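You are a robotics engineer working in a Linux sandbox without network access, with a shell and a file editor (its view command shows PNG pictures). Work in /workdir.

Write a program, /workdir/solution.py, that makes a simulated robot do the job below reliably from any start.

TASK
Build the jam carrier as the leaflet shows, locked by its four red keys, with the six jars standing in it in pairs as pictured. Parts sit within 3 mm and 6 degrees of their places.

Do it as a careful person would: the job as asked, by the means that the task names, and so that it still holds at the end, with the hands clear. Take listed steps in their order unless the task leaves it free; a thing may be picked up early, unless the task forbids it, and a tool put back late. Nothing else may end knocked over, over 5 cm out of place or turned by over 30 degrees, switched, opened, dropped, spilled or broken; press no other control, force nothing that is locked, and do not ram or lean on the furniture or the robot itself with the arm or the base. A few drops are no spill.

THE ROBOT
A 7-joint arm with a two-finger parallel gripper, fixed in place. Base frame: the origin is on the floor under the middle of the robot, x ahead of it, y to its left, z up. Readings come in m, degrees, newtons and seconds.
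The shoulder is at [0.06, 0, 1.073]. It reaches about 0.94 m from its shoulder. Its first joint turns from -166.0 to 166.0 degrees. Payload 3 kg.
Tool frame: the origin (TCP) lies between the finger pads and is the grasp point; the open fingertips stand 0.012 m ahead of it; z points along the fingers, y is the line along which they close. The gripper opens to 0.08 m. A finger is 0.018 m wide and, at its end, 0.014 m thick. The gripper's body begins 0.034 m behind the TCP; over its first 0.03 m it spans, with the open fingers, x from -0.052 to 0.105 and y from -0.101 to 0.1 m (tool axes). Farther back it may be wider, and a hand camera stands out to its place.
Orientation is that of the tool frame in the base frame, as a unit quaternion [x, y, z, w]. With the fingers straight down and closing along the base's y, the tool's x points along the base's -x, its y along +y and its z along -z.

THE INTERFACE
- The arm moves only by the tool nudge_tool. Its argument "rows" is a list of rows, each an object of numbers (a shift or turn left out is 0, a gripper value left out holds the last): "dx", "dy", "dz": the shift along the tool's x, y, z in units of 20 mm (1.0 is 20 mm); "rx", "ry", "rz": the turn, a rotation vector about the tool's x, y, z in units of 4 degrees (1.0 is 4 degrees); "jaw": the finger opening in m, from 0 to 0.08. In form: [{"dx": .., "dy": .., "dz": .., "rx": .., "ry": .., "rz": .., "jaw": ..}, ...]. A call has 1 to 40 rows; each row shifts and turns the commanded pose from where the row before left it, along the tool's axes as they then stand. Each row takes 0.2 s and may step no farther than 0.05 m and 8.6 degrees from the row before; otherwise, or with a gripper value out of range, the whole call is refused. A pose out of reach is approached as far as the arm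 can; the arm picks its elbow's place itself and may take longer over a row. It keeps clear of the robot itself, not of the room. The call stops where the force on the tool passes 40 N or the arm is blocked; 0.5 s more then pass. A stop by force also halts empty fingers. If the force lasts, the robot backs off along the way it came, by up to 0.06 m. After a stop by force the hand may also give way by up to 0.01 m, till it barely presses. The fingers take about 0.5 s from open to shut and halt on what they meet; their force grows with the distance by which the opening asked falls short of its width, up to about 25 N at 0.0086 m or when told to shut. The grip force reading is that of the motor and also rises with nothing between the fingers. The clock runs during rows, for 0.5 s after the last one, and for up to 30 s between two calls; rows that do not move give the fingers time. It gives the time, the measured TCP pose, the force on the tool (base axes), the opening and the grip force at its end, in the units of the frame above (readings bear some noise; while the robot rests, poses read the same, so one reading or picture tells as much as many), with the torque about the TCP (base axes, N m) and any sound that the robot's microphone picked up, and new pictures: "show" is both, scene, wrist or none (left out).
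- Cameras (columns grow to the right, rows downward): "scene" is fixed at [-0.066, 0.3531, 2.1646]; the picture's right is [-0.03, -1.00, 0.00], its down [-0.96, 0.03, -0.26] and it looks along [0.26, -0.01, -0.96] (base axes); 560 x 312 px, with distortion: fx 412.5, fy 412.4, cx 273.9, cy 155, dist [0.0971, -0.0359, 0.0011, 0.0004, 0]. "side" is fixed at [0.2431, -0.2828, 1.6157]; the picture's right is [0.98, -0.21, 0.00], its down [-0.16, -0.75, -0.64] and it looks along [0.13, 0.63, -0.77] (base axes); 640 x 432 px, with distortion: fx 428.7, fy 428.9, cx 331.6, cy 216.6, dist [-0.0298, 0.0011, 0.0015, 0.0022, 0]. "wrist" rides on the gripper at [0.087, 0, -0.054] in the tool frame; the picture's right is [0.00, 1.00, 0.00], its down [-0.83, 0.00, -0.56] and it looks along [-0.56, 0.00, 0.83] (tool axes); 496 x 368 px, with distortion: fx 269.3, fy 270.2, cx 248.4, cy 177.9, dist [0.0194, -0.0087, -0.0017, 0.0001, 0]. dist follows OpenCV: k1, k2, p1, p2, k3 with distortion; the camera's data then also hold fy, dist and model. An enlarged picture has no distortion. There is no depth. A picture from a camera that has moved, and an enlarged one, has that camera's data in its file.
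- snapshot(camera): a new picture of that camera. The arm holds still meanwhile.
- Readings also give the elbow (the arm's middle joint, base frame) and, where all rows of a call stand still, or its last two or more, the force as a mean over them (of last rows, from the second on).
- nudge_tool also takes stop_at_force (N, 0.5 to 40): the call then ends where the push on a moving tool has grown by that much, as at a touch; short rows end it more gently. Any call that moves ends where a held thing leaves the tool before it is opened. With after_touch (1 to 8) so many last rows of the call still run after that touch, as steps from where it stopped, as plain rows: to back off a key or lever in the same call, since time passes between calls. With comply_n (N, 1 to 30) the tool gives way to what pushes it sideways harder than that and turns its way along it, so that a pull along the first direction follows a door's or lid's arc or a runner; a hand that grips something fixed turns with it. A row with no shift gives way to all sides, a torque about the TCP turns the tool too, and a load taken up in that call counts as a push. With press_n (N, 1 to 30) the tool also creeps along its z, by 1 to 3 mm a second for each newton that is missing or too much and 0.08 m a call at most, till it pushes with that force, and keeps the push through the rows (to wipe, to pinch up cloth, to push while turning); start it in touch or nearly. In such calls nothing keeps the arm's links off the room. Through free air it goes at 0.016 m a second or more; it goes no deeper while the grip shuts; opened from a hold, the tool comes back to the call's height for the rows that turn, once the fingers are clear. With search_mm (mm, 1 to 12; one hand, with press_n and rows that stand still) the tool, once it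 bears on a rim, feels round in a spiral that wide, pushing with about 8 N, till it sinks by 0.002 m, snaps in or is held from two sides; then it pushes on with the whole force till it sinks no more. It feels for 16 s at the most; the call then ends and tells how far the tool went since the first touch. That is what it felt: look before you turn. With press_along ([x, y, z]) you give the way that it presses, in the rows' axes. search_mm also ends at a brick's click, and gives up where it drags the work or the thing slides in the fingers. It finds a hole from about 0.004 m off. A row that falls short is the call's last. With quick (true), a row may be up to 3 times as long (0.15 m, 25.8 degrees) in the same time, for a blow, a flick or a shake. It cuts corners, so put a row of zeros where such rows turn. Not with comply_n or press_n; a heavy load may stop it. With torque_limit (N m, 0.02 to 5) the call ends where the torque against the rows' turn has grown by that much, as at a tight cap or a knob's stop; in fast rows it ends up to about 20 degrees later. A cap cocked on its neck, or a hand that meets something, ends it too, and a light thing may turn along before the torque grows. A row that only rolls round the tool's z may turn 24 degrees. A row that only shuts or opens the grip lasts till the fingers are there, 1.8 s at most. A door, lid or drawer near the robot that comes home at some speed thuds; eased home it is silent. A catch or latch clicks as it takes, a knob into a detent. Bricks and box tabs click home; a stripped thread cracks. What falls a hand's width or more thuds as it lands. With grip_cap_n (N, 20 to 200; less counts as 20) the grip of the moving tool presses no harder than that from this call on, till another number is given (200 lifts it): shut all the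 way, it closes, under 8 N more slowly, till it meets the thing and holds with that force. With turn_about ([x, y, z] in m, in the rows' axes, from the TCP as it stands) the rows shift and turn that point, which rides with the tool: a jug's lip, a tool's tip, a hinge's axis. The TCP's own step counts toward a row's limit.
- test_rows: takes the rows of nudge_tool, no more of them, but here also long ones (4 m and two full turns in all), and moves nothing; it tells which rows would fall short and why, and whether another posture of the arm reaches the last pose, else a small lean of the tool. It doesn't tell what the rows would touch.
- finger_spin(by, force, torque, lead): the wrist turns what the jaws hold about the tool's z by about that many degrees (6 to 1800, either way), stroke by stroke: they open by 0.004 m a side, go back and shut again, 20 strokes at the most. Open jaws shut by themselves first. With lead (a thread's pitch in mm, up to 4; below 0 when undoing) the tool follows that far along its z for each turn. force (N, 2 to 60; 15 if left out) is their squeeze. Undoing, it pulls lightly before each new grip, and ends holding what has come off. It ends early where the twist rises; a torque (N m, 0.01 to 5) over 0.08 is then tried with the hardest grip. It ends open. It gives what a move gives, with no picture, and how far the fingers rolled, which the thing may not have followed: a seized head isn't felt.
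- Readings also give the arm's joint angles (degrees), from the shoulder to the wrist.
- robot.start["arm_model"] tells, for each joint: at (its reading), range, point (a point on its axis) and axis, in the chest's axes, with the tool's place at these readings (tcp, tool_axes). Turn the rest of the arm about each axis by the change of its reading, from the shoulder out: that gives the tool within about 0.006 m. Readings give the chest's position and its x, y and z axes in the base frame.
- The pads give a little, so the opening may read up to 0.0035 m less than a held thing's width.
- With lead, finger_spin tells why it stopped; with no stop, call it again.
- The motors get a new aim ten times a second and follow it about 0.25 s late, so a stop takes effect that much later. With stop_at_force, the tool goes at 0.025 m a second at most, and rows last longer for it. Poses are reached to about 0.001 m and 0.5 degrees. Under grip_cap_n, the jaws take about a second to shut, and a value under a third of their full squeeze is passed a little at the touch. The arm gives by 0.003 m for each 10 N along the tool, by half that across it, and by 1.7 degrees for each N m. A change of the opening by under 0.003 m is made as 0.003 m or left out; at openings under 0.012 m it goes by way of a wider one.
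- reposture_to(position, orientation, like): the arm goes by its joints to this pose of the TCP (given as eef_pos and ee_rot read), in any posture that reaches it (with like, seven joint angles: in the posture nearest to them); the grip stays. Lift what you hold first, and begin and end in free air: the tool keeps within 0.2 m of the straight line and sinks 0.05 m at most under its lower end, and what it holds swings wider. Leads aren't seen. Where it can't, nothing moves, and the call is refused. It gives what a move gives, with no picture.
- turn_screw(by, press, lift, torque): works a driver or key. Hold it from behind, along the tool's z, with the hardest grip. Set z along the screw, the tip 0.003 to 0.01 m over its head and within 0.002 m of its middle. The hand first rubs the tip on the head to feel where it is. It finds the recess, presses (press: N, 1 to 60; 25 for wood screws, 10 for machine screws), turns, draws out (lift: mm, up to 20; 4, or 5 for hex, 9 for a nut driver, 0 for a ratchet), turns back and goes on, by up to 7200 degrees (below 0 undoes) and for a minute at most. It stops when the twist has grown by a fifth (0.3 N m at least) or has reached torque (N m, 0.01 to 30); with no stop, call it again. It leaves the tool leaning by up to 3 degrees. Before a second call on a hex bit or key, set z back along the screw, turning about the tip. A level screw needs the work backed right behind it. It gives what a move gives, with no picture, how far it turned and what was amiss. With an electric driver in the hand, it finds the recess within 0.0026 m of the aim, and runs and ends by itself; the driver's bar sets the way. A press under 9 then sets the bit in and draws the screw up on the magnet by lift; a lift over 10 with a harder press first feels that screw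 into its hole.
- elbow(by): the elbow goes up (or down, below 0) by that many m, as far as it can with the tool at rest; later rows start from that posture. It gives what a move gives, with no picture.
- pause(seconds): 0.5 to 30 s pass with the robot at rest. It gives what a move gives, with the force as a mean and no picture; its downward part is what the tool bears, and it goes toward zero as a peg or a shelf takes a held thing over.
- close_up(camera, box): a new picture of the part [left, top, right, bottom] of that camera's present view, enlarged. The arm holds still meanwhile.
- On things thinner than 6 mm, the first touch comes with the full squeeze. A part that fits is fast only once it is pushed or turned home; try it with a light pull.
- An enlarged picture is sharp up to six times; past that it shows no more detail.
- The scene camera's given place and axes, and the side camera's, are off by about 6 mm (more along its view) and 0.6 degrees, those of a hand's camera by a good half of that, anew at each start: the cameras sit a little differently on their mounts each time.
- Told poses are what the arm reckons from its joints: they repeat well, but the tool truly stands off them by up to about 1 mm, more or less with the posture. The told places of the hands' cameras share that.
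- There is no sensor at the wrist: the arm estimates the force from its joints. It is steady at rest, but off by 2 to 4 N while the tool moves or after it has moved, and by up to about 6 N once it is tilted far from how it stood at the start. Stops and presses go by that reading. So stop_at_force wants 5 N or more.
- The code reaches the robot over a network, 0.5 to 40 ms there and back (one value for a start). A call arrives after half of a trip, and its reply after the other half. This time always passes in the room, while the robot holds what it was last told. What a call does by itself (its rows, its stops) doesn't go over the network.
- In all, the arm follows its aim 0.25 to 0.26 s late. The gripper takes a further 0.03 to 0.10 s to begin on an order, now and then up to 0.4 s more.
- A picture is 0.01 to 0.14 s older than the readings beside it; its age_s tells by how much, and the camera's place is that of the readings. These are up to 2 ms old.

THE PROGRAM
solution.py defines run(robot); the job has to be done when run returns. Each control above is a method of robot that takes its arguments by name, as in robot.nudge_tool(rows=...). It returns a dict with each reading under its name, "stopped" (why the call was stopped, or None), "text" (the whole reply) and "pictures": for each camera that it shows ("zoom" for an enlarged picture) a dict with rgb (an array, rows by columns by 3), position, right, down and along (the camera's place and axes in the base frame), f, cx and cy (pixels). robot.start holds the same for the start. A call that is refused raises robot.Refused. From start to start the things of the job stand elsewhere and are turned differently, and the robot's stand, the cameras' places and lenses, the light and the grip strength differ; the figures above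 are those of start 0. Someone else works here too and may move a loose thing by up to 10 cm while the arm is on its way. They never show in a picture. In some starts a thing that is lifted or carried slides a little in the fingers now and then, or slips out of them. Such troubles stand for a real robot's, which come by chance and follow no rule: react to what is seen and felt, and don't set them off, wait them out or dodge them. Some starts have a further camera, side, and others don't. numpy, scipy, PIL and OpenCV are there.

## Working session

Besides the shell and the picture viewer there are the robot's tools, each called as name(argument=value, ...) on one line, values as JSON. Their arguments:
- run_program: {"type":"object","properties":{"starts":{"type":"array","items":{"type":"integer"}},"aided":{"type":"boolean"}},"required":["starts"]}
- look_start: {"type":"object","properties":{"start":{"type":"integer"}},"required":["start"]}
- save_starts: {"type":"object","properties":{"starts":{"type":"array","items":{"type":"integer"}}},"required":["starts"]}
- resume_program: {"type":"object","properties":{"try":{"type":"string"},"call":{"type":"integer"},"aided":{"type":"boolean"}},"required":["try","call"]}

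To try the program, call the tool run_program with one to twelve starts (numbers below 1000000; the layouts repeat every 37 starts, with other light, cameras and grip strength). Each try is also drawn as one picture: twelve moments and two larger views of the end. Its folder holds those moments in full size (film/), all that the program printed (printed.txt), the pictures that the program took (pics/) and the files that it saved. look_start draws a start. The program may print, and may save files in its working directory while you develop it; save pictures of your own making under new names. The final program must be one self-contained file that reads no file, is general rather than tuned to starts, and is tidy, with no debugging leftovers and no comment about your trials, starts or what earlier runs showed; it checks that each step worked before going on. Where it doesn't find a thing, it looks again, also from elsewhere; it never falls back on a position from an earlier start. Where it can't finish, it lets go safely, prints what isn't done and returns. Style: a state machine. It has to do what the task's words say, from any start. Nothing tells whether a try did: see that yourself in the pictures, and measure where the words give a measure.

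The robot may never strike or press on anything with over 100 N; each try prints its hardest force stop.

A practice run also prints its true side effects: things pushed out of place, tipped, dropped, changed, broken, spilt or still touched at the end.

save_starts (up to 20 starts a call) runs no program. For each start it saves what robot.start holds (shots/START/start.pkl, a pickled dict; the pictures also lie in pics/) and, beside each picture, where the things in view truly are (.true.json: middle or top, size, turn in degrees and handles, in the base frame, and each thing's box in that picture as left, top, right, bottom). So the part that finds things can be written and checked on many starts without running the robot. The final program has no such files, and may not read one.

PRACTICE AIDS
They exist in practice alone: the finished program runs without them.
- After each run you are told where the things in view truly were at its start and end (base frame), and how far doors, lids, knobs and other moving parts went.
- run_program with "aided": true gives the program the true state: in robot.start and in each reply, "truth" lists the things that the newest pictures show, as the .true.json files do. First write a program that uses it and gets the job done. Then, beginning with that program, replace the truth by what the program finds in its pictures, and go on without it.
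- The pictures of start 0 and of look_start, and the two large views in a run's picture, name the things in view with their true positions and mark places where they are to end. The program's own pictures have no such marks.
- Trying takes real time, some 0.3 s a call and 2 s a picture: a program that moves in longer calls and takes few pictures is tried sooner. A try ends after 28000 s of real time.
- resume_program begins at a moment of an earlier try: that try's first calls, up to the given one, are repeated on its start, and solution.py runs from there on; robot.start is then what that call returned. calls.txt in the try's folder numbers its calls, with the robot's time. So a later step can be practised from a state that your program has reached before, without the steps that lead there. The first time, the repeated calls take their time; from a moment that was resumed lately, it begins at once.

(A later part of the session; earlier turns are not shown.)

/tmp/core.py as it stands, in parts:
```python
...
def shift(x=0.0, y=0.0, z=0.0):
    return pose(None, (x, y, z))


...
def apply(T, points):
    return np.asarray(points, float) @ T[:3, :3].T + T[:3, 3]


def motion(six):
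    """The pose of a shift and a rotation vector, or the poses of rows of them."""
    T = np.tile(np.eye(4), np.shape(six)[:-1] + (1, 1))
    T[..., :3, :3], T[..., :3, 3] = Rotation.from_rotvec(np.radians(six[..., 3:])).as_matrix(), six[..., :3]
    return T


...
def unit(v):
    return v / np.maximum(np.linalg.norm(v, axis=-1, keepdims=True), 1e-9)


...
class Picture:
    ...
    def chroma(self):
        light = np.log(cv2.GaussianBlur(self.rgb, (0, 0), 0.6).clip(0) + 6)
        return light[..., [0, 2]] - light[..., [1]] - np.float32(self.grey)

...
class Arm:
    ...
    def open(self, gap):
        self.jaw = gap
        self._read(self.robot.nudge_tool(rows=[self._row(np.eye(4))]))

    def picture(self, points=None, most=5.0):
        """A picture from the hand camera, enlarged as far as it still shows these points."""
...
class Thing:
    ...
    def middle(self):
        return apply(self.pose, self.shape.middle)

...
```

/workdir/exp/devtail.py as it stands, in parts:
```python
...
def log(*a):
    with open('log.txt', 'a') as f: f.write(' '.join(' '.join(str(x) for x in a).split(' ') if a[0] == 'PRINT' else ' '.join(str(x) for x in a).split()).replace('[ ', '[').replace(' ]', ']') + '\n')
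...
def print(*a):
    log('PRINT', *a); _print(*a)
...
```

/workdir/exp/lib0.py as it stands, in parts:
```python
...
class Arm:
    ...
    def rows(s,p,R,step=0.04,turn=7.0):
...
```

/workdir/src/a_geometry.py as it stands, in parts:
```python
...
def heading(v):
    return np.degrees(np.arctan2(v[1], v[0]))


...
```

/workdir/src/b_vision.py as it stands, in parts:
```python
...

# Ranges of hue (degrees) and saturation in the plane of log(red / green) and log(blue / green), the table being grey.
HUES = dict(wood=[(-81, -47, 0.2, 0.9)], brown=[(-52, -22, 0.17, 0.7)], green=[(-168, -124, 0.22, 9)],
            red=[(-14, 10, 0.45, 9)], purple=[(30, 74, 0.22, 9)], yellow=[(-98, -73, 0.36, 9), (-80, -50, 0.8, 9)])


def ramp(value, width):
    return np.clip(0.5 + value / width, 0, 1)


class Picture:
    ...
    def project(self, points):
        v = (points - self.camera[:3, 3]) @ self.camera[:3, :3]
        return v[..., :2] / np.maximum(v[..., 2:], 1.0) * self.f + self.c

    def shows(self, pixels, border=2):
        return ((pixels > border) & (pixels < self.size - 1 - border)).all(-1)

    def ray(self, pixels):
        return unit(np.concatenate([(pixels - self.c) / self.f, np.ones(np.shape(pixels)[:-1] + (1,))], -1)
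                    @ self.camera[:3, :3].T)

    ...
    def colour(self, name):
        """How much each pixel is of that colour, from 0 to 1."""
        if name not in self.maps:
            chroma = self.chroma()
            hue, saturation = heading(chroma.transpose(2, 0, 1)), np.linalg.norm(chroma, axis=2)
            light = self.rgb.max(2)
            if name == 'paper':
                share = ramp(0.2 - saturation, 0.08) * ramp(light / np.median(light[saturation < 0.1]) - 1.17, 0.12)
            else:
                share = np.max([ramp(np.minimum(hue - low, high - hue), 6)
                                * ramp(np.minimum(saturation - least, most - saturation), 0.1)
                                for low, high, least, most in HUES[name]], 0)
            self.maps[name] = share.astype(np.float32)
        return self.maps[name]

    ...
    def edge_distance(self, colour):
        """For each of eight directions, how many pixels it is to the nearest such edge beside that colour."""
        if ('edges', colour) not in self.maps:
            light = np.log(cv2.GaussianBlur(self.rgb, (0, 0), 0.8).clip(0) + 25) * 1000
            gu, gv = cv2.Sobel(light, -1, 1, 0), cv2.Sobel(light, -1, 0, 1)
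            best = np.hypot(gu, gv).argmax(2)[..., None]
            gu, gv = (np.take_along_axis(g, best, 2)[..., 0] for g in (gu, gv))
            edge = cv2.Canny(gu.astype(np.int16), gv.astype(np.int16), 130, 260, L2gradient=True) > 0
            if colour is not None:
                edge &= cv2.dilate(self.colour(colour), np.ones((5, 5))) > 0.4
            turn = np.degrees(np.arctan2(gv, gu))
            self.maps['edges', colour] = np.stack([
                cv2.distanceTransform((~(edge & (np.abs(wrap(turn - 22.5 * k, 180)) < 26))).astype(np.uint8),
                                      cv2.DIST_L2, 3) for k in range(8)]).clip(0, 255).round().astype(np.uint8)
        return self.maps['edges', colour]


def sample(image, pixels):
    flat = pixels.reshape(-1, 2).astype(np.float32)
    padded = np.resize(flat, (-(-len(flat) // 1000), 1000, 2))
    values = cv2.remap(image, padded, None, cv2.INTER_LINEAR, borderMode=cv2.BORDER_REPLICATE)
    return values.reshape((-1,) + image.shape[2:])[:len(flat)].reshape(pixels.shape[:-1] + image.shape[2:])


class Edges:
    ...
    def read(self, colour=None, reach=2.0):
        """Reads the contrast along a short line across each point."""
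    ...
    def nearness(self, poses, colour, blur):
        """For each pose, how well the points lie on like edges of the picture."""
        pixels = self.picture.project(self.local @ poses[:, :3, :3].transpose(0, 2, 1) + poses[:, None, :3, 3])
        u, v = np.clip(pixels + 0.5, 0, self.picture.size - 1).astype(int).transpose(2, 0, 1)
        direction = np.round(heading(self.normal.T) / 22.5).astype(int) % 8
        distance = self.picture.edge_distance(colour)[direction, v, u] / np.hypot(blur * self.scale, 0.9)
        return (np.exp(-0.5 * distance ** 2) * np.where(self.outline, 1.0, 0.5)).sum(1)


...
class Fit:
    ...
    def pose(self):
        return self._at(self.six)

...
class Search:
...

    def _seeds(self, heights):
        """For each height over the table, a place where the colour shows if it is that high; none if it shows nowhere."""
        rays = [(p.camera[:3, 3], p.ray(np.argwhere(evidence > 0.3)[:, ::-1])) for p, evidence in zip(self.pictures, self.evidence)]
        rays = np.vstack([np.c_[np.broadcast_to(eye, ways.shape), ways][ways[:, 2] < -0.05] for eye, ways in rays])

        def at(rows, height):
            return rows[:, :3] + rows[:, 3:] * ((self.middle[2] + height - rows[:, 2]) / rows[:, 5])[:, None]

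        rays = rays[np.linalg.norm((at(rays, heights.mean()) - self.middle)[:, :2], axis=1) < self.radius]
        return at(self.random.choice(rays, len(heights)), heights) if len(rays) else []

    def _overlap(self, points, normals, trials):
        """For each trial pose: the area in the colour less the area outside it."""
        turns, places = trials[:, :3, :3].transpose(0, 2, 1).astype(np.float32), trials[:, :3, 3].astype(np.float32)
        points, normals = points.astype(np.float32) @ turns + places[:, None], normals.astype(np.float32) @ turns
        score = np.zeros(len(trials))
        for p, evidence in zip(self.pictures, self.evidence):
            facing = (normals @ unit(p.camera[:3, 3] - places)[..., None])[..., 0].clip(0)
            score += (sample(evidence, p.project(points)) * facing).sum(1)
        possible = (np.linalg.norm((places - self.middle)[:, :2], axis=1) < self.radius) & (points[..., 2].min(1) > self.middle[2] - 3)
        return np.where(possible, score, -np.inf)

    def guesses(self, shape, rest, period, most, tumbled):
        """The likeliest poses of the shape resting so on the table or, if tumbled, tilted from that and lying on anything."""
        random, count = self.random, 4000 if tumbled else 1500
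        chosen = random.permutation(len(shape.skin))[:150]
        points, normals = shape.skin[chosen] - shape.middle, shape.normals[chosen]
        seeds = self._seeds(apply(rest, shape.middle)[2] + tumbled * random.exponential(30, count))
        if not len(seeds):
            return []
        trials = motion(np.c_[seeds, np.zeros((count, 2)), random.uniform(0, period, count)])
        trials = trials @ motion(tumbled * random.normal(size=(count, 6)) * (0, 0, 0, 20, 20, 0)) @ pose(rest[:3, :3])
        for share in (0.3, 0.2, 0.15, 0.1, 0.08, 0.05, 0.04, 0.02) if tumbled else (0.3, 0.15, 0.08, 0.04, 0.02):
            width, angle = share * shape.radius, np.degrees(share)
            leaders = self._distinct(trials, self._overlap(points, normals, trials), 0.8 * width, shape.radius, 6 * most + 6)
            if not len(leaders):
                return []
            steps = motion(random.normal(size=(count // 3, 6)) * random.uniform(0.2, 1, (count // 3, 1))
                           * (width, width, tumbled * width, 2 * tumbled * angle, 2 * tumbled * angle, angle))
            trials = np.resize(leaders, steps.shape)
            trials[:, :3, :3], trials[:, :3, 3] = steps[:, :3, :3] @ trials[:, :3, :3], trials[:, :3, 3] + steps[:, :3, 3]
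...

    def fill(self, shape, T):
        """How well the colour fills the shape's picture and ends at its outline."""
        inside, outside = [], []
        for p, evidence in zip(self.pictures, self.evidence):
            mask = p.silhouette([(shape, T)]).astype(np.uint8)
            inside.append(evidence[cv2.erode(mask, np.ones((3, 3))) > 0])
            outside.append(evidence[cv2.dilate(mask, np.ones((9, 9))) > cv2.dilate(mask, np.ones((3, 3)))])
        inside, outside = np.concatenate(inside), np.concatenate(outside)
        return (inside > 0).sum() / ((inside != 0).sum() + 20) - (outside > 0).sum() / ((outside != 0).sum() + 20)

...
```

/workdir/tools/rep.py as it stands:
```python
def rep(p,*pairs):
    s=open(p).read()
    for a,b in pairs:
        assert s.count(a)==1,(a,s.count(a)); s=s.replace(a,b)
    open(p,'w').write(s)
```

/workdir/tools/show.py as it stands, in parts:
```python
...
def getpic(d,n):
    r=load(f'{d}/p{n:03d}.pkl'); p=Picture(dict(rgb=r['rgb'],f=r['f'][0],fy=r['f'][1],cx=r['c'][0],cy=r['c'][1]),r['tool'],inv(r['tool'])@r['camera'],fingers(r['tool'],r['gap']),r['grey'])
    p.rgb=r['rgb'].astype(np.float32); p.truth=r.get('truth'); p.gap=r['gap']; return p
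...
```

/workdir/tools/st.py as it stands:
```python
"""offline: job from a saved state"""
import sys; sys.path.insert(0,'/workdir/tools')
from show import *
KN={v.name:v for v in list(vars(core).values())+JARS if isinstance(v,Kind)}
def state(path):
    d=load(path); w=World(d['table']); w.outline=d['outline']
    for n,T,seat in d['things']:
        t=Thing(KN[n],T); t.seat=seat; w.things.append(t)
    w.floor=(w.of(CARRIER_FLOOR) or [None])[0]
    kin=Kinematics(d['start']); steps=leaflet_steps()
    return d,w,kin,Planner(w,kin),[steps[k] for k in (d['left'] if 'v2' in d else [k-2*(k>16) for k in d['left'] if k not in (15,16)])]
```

View /workdir/pics/m.png

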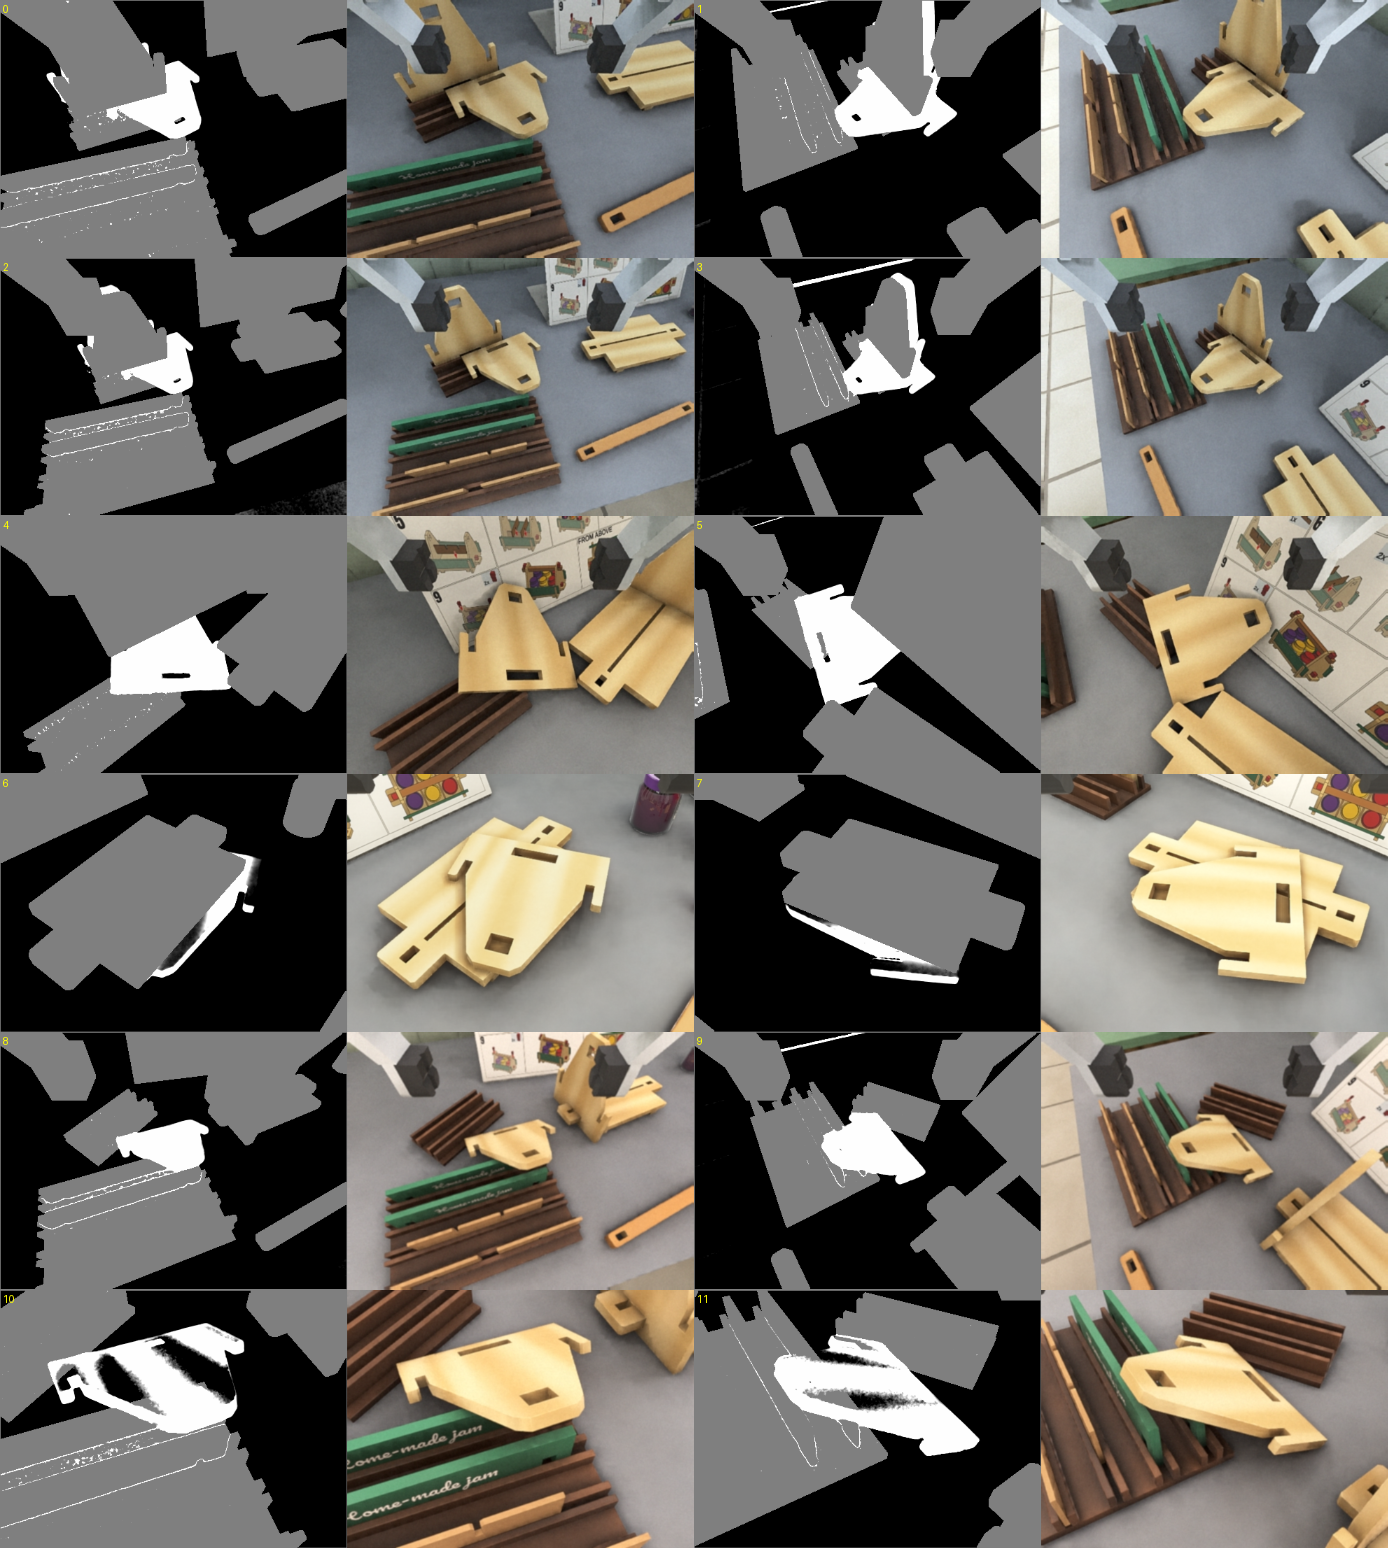

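```bash
cd /workdir && sed -n 140,290p src/a_geometry.py; cat > /tmp/q.py <<'E'
import sys; sys.path.insert(0,'/workdir/tools')
from bench import *
for d,n,box_ in (('021_start19',75,(150,330,200,280)),('021_start13',39,(150,300,120,250))):
    p=getpic('runs/'+d,n); ch=p.chroma(); hue=heading(ch.transpose(2,0,1)); sat=np.linalg.norm(ch,axis=2)
    m=(sat>0.15)&(hue<-40)&(hue>-120)&(p.rgb.max(2)>170)
    for lo,hi in ((-120,-95),(-95,-88),(-88,-81),(-81,-70),(-70,-40)):
        k=m&(hue>lo)&(hue<=hi); print(d,lo,hi,k.sum(),p.rgb[k].mean(0).round() if k.any() else '',sat[k].mean().round(2) if k.any() else '', 'grey',np.round(p.grey,2))
E
OMP_NUM_THREADS=1 python /tmp/q.py
```

```text
        walls, before = self.lift(self.normal, 0), self.lift(self.normal_before, 0)
        for height, sense in ((self.low, -1), (self.high, 1)):
            cap = np.eye(3)[self.axes[2]] * sense
            out += [(a, b, n, cap, False) for a, b, n in zip(self.lift(self.a, height), self.lift(self.b, height), walls)]
        return out + [(a, b, n, m, self.round)
                      for a, b, n, m in zip(self.lift(self.a, self.low), self.lift(self.a, self.high), walls, before)]

    def skin(self, step):
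        """Points spread evenly over the surface, each with its normal."""
        def spread(length):
            count = max(1, int(round(length / step)))
            return (np.arange(count) + 0.5) / count

        rim = np.vstack([[np.r_[a + share * (b - a), n] for share in spread(np.linalg.norm(b - a))]
                         for a, b, n in zip(self.a, self.b, self.normal)])
        low, size = self.a.min(0), np.ptp(self.a, axis=0)
        face = low + size * np.array(list(itertools.product(*map(spread, size))))
        face = face[self.covers(face)]
        heights = self.low + (self.high - self.low) * spread(self.high - self.low)
        return np.vstack([np.c_[self.lift(rim[:, :2], h), self.lift(rim[:, 2:], 0)] for h in heights]
                         + [np.c_[self.lift(face, h), self.lift(0 * face, s)] for h, s in ((self.low, -1), (self.high, 1))])


class Shape:
    """A rigid body made of prisms, with points along its edges and over its surface; `bevel` is the edges' radius."""

    def __init__(self, *prisms, step=6.0, bevel=0.0):
        self.prisms = prisms
        self.pitch = step / 6
        self.corners = np.vstack([p.corners for p in prisms])
        self.low, self.high = self.corners.min(0), self.corners.max(0)
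        self.middle = (self.low + self.high) / 2
        self.radius = np.linalg.norm(self.high - self.low) / 2
        self.skin, self.normals = np.hsplit(np.vstack([p.skin(step) for p in prisms]), 2)
        rows = []
        for a, b, n, m, smooth in [e for p in prisms for e in p.edges()]:
            count = max(1, int(round(np.linalg.norm(b - a) / self.pitch)))
            points = a + (b - a) * ((np.arange(count) + 0.5) / count)[:, None]
            rows.append(np.c_[points, np.tile(np.r_[unit(b - a), n, m, smooth, bevel], (count, 1))])
        rows = np.vstack(rows)
        free = np.ones(len(rows), bool)
        for p in prisms if len(prisms) > 1 else ():
            for out, back in ((6, 9), (9, 6)):
                q = (rows[:, :3] + 0.3 * rows[:, out:out + 3] - 0.1 * rows[:, back:back + 3])[:, p.axes]
                free &= ~((q[:, 2] > p.low) & (q[:, 2] < p.high) & p.covers(q[:, :2]))
        self.rim = rows[free]
        self.cloud = np.vstack([p.skin(0.6 * step)[:, :3] for p in prisms] + [self.corners, self.rim[::3, :3]])

    def hides(self, points, eye):
        hidden = np.zeros(len(points), bool)
        ray = unit(points - eye)
        near = np.linalg.norm(np.cross(ray, self.middle - eye), axis=1) < self.radius
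        if near.any():
            hidden[near] = np.any([p.hides(points[near], eye) for p in self.prisms], 0)
        return hidden


class Group:
    """Shapes at fixed poses, to be looked at as one."""
    pitch = 1.0

    def __init__(self, bodies):
        self.bodies = bodies
        self.corners = np.vstack([apply(T, shape.corners) for shape, T in bodies])
        self.middle = (self.corners.min(0) + self.corners.max(0)) / 2
        self.radius = np.linalg.norm(np.ptp(self.corners, axis=0)) / 2
        self.rim = np.vstack([np.c_[apply(T, shape.rim[:, :3]), shape.rim[:, 3:12] @ np.kron(np.eye(3), T[:3, :3].T),
                                    shape.rim[:, 12:]] for shape, T in bodies])

    def hides(self, points, eye):
        return hidden_by(self.bodies, points, eye)


def hidden_by(bodies, points, eye):
    hidden = np.zeros(len(points), bool)
    for shape, T in bodies:
        back = inv(T)
        hidden |= shape.hides(apply(back, points), apply(back, eye))
    return hidden


def rectangle(u0, u1, v0, v1):
    return [(u0, v0), (u1, v0), (u1, v1), (u0, v1)]


def box(x0, x1, y0, y1, z0, z1):
    return Prism('xyz', (z0, z1), rectangle(x0, x1, y0, y1))


def drum(radius, z0, z1):
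    return Prism('xyz', (z0, z1), [radius * level(a)[:2] for a in range(0, 360, 15)], round_=True)


def mirrored(half):
    """An outline from its half on the positive side of the first axis."""
    return half + [(-u, v) for u, v in half[::-1]]


def fourfold(quarter):
    return mirrored([(u, -v) for u, v in quarter] + quarter[::-1])


def slot(middle, half, mouth, depth):
    """A slot with chamfers in an outline that runs along the first axis; depth is signed."""
    chamfer = np.sign(depth) * 2
    return [(middle - half - 2, mouth), (middle - half, mouth + chamfer), (middle - half, mouth + depth),
            (middle + half, mouth + depth), (middle + half, mouth + chamfer), (middle + half + 2, mouth)]


KEY_HOLES = [rectangle(100, 117, -4.5, 4.5), rectangle(-117, -100, -4.5, 4.5)]
FLOOR_OUTLINE = fourfold([(90, 68), (90, 24), (124, 24), (127, 21)])
FLOOR = Shape(Prism('xyz', (12, 24), FLOOR_OUTLINE, rectangle(-90, 90, -2.5, 2.5), *KEY_HOLES))
END_OUTLINE = mirrored([(78, 0), (78, 70), (70.5, 70), (68.5, 68), (68.5, 45.5), (59.5, 45.5), (59.5, 65.5),
                        (23.5, 152), (15.5, 159)])
END = Shape(Prism('xzy', (-5, 5), END_OUTLINE, rectangle(-24.5, 24.5, 11.5, 24.5), rectangle(-10.5, 10.5, 127.5, 144.5)))
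RACKED_ENDS = Shape(*[Prism('xzy', (y - 5, y + 5), [(u, max(v + 8, 29)) for u, v in END_OUTLINE]) for y in (-25, 25)])
SIDE = Shape(Prism('xzy', (-4, 4), mirrored(slot(95.25, 5.75, 0, 22.5) + [(113, 0), (113, 46)])))
RACKED_SIDES = Shape(box(-113, 113, 16, 24, 25, 54), box(-113, 113, 56, 64, 25, 54))
LONG = Shape(Prism('xzy', (-2, 2), mirrored([(87, 0), (89, 2), (89, 42)] + slot(30.4, 2.5, 42, -18.25)[::-1])))
SHORT = Shape(Prism('xzy', (-2, 2), slot(0, 2.5, 0, 18.25) + [(59, 0), (59, 36), (-59, 36), (-59, 0)]))
BAR = Shape(Prism('xyz', (0, 16), fourfold([(124, 10), (127, 7)]), *KEY_HOLES), bevel=1.2)
KEY = Shape(Prism('yzx', (-8, 8), mirrored([(4, 0), (4, 20), (8, 20), (8, 38)])), step=4.0, bevel=2.0)
JAR = Shape(drum(26, 0, 55), drum(22.5, 61, 74))
LID = Shape(drum(22.5, 61, 73.4))


def rack(length, width, top, rows):
    rails = [[(y + s * (half + 6), 8), (y + s * (half + 6), top), (y + s * half, top), (y + s * half, 8)][::-s]
             for y, half in rows for s in (-1, 1)]
    return Shape(Prism('yzx', (-length, length), [(width, 8), (width, 0), (-width, 0), (-width, 8)] + sum(rails, [])))


END_RACK = rack(84, 46, 29, [(-25, 5.5), (25, 5.5)])
SIDE_RACK = rack(130, 82, 25, [(-60, 2.5), (-20, 2.5), (20, 4.5), (60, 4.5)])
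RACK_PLATE = Shape(box(-130, 130, -82, 82, 0, 15), step=12.0)
BLOCK_HOLES = (-75, -25, 25, 75)
BLOCK = Shape(Prism('xyz', (0, 24), rectangle(-100, 100, -22, 22),
                    *[rectangle(x - 8.5, x + 8.5, -4.5, 4.5) for x in BLOCK_HOLES]))
LEAFLET = Shape(Prism('yzx', (-210, 210), [(0, 3), (149, 260), (152, 258), (3, 1)]), step=12.0)
FINGER = Shape(Prism('yzx', (-9.5, 9.5), [(-0.5, 10), (14.5, 10), (15, -6), (27, -22), (27, -36), (14, -36), (14, -22),
                                          (6, -7), (-0.5, -7)]))
PADS = Shape(box(-9, 9, 40, 49.35, -5.6, 9.25), box(-9, 9, -49.35, -40, -5.6, 9.25), step=3.0)
PADS.rim = PADS.rim[(np.abs(PADS.rim[:, 1]) > 42) & (np.abs(PADS.rim[:, 3]) < 0.5)
                    & ~((np.abs(PADS.rim[:, 4]) > 0.9) & (PADS.rim[:, 0] > 8) & (PADS.rim[:, 2] < 0))]


def fingers(tool, gap):
    return [(FINGER, tool @ spin(Z, a) @ shift(0, gap / 2, 0)) for a in (0, 180)]
021_start19 -120 -95 0   grey [ 0.04 -0.02]
021_start19 -95 -88 2602 [254. 244. 190.] 0.23 grey [ 0.04 -0.02]
021_start19 -88 -81 5684 [254. 238. 179.] 0.26 grey [ 0.04 -0.02]
021_start19 -81 -70 14046 [252. 219. 151.] 0.36 grey [ 0.04 -0.02]
021_start19 -70 -40 15173 [209. 165. 108.] 0.44 grey [ 0.04 -0.02]
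021_start13 -120 -95 0   grey [ 0.   -0.03]
021_start13 -95 -88 0   grey [ 0.   -0.03]
021_start13 -88 -81 0   grey [ 0.   -0.03]
021_start13 -81 -70 39010 [241. 224. 169.] 0.26 grey [ 0.   -0.03]
021_start13 -70 -40 6284 [199. 165. 110.] 0.41 grey [ 0.   -0.03]
```

```bash
cd /workdir && cp -r src /tmp/src_021 && python - <<'E'
import sys; sys.path.insert(0,'tools')
from rep import rep
s=open('src/b_vision.py').read()
a=s.index("    def _seeds(self, heights):"); b=s.index("    def fill(self, shape, T):")
new='''    def _seeds(self, heights):
        """For each height over the table, a place where the colour shows if it is that high; none if it shows nowhere."""
        rays = [(p.camera[:3, 3], p.ray(np.argwhere(evidence > 0.3)[:, ::-1])) for p, evidence in zip(self.pictures, self.evidence)]
        rays = np.vstack([np.c_[np.broadcast_to(eye, ways.shape), ways][ways[:, 2] < -0.05] for eye, ways in rays])

        def at(rows, height):
            return rows[:, :3] + rows[:, 3:] * ((self.middle[2] + height - rows[:, 2]) / rows[:, 5])[:, None]

        rays = rays[np.linalg.norm((at(rays, heights.mean()) - self.middle)[:, :2], axis=1) < self.radius]
        return at(self.random.choice(rays, len(heights)), heights) if len(rays) else []

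    def _overlap(self, skin, trials):
        """For each trial pose: the share of the surface that shows in the colour less the share that shows outside it."""
        turns, places = trials[:, :3, :3].transpose(0, 2, 1), trials[:, :3, 3]
        points, normals = skin[:, :3] @ turns + places[:, None], skin[:, 3:] @ turns
        score = np.zeros(len(trials))
        for p, evidence in zip(self.pictures, self.evidence):
            facing = (normals @ unit(p.camera[:3, 3] - places)[..., None])[..., 0].clip(0)
            score += (sample(evidence, p.project(points)) * facing).mean(1)
        possible = (np.linalg.norm((places - self.middle)[:, :2], axis=1) < self.radius) & (points[..., 2].min(1) > self.middle[2] - 3)
        return np.where(possible, 2 * score, -np.inf)

    def _outline(self, rim, trials, blur):
        """For each trial pose: the share of its edges that lie on like edges of the pictures."""
        turns, places = trials[:, :3, :3].transpose(0, 2, 1), trials[:, :3, 3]
        points, score = rim[:, :3] @ turns + places[:, None], np.zeros(len(trials))
        for p in self.pictures:
            view = p.camera[:3, 3] - places
            first, second = [(rim[:, k:k + 3] @ turns @ view[..., None])[..., 0] > 0 for k in (6, 9)]
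            pixels = p.project(points)
            step = p.project(points + rim[:, 3:6] @ turns) - pixels
            weight = np.where(first != second, 1, 0.5 * first * (rim[:, 12] == 0)) * np.linalg.norm(step, axis=2)
            spread = np.hypot(blur * p.f[0] / np.linalg.norm(view, axis=1, keepdims=True), 0.9)
            near = p.near_edge(self.colour, pixels, heading(step.T).T + 90, spread) * p.shows(pixels)
            score += (near * weight).sum(1) / weight.sum(1).clip(1)
        return score

    def guesses(self, shape, rest, period, most, tumbled):
        """The likeliest poses of the shape resting so on the table or, if tumbled, tilted from that and lying on anything.

        Many random poses each climb toward a better match in ever smaller steps, and the worst are dropped on the way.
        """
        def rate(poses, blur):
            poses = poses.astype(np.float32)
            return self._overlap(skin, poses) + (self._outline(rim, poses, blur) if tumbled else 0)

        random, count = self.random, 9000 if tumbled else 1500
        skin = np.float32(random.permutation(np.c_[shape.skin - shape.middle, shape.normals])[:100])
        rim = np.float32(random.permutation(np.c_[shape.rim[:, :3] - shape.middle, shape.rim[:, 3:]])[:90])
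        places = self._seeds(apply(rest, shape.middle)[2] + tumbled * random.exponential(30, count))
        if not len(places):
            return []
        places += random.normal(size=(count, 3)) * (0.3 * shape.radius * tumbled) * (1, 1, 0)
        trials = motion(np.c_[places, np.zeros((count, 2)), random.uniform(0, period, count)])
        trials = trials @ motion(tumbled * random.normal(size=(count, 6)) * (0, 0, 0, 22, 22, 0)) @ pose(rest[:3, :3])
        scores, climbers = rate(trials, 0.1 * shape.radius), 60 * most if tumbled else 10 * most
        for share in np.geomspace(0.25, 0.02, 14 if tumbled else 6):
            width, angle = share * shape.radius, np.degrees(share)
            leaders = self._distinct(trials, scores, 0.25 * shape.radius, shape.radius, int(climbers * (4 * share) + 2 * most))
            if not len(leaders):
                return []
            size = (len(leaders), count // 3 // len(leaders) + 2)
            steps = random.normal(size=size + (6,)) * random.uniform(0.1, 1, size + (1,)) * (np.arange(size[1]) > 0)[:, None]
            steps = motion(steps.reshape(-1, 6) * (width, width, tumbled * width, 1.5 * tumbled * angle, 1.5 * tumbled * angle, angle))
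            trials = np.repeat(leaders, size[1], axis=0)
            trials[:, :3, :3], trials[:, :3, 3] = steps[:, :3, :3] @ trials[:, :3, :3], trials[:, :3, 3] + steps[:, :3, 3]
            scores = rate(trials, 0.4 * width)
            best = scores.reshape(size).argmax(1) + size[1] * np.arange(size[0])
            trials, scores = trials[best], scores[best]
        return [T @ shift(*-shape.middle) for T in self._distinct(trials, scores, 0.3 * shape.radius, shape.radius, most)]

    @staticmethod
    def _distinct(trials, score, gap, lever, most):
        score, best = score.copy(), []
        marks = (trials[:, :3] * np.r_[np.full(3, 0.7 * lever), 1]).reshape(len(trials), -1)
        while len(best) < most and score.max() > -np.inf:
            best.append(score.argmax())
            score[((marks - marks[best[-1]]) ** 2).sum(1) < gap ** 2] = -np.inf
        return trials[best]

'''
open('src/b_vision.py','w').write(s[:a]+new+s[b:])
rep('src/b_vision.py',
('''# Ranges of hue (degrees) and saturation in the plane of log(red / green) and log(blue / green), the table being grey.
HUES = dict(wood=[(-81, -47, 0.2, 0.9)], brown=[(-52, -22, 0.17, 0.7)], green=[(-168, -124, 0.22, 9)],
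            red=[(-14, 10, 0.45, 9)], purple=[(30, 74, 0.22, 9)], yellow=[(-98, -73, 0.36, 9), (-80, -50, 0.8, 9)])
''','''# Ranges of hue (degrees) and saturation in the plane of log(red / green) and log(blue / green), the table being grey,
# each with the least brightness for which it holds.
HUES = dict(wood=[(-81, -47, 0.2, 0.9, 0), (-100, -47, 0.1, 0.4, 240)], brown=[(-52, -22, 0.17, 0.7, 0)],
            green=[(-168, -124, 0.22, 9, 0)], red=[(-14, 10, 0.45, 9, 0)], purple=[(30, 74, 0.22, 9, 0)],
            yellow=[(-98, -73, 0.36, 9, 0), (-80, -50, 0.8, 9, 0)])
'''),
('''                share = np.max([ramp(np.minimum(hue - low, high - hue), 6)
                                * ramp(np.minimum(saturation - least, most - saturation), 0.1)
                                for low, high, least, most in HUES[name]], 0)''',
'''                share = np.max([ramp(np.minimum(hue - low, high - hue), 6) * (light >= bright)
                                * ramp(np.minimum(saturation - least, most - saturation), 0.1)
                                for low, high, least, most, bright in HUES[name]], 0)'''),
('''        return self.maps['edges', colour]

''','''        return self.maps['edges', colour]

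    def near_edge(self, colour, pixels, normals, spread):
        """From 0 to 1, how near each pixel is to an edge beside that colour whose normal has about that heading."""
        u, v = np.clip(pixels + 0.5, 0, self.size - 1).astype(int).transpose(2, 0, 1)
        return np.exp(-0.5 * (self.edge_distance(colour)[np.round(normals / 22.5).astype(int) % 8, v, u] / spread) ** 2)

'''),
('''        u, v = np.clip(pixels + 0.5, 0, self.picture.size - 1).astype(int).transpose(2, 0, 1)
        direction = np.round(heading(self.normal.T) / 22.5).astype(int) % 8
        distance = self.picture.edge_distance(colour)[direction, v, u] / np.hypot(blur * self.scale, 0.9)
        return (np.exp(-0.5 * distance ** 2) * np.where(self.outline, 1.0, 0.5)).sum(1)
''','''        near = self.picture.near_edge(colour, pixels, heading(self.normal.T), np.hypot(blur * self.scale, 0.9))
        return (near * np.where(self.outline, 1.0, 0.5)).sum(1)
'''))
E
head -12 tools/dev.py; OMP_NUM_THREADS=1 python tools/bench.py start12
```

```text
import glob,pickle,sys,os,time
import numpy as np
_src=''.join(open(f).read() for f in sorted(glob.glob('/workdir/src/*.py')))
open('/tmp/core.py','w').write(_src)
sys.path.insert(0,'/tmp'); sys.path.insert(0,'/workdir/tools')
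from core import *
import core
from mont import mont
np.set_printoptions(precision=2,suppress=True,linewidth=200)
STARTS=[1,2,3,4,5,6,8,11,13,16,17,19]
def load(p): return pickle.load(open(p,'rb'))
def campose(d):
021_start12 [39, 40] R 200 off 92 -> 0.1 9.7s
021_start12 [41, 42] R 25 off 0 -> 0.3 10.1s
021_start12 [46, 47] R 200 off 37 -> 0.4 8.9s
021_start12 [53, 54] R 200 off 37 -> 0.8 9.1s
021_start12 [60, 61] R 200 off 37 -> 0.5 9.2s
021_start12 [67, 68] R 200 off 37 -> 1.0 8.9s
021_start12 [74, 75] R 200 off 37 -> 1.3 8.5s
021_start12 [81, 82] R 200 off 37 -> 113.9 8.4s
021_start12 [83, 84] R 25 off 0 -> 0.5 9.1s
8 of 9 82s
```

```bash
cd /workdir && ls && wc -l src/*.py
```

```text
exp
pics
runs
shots
solution.py
src
start0
tools
   287 src/a_geometry.py
   378 src/b_vision.py
   237 src/c_arm.py
   232 src/d_world.py
   366 src/e_plan.py
   665 src/f_job.py
  2165 total
```

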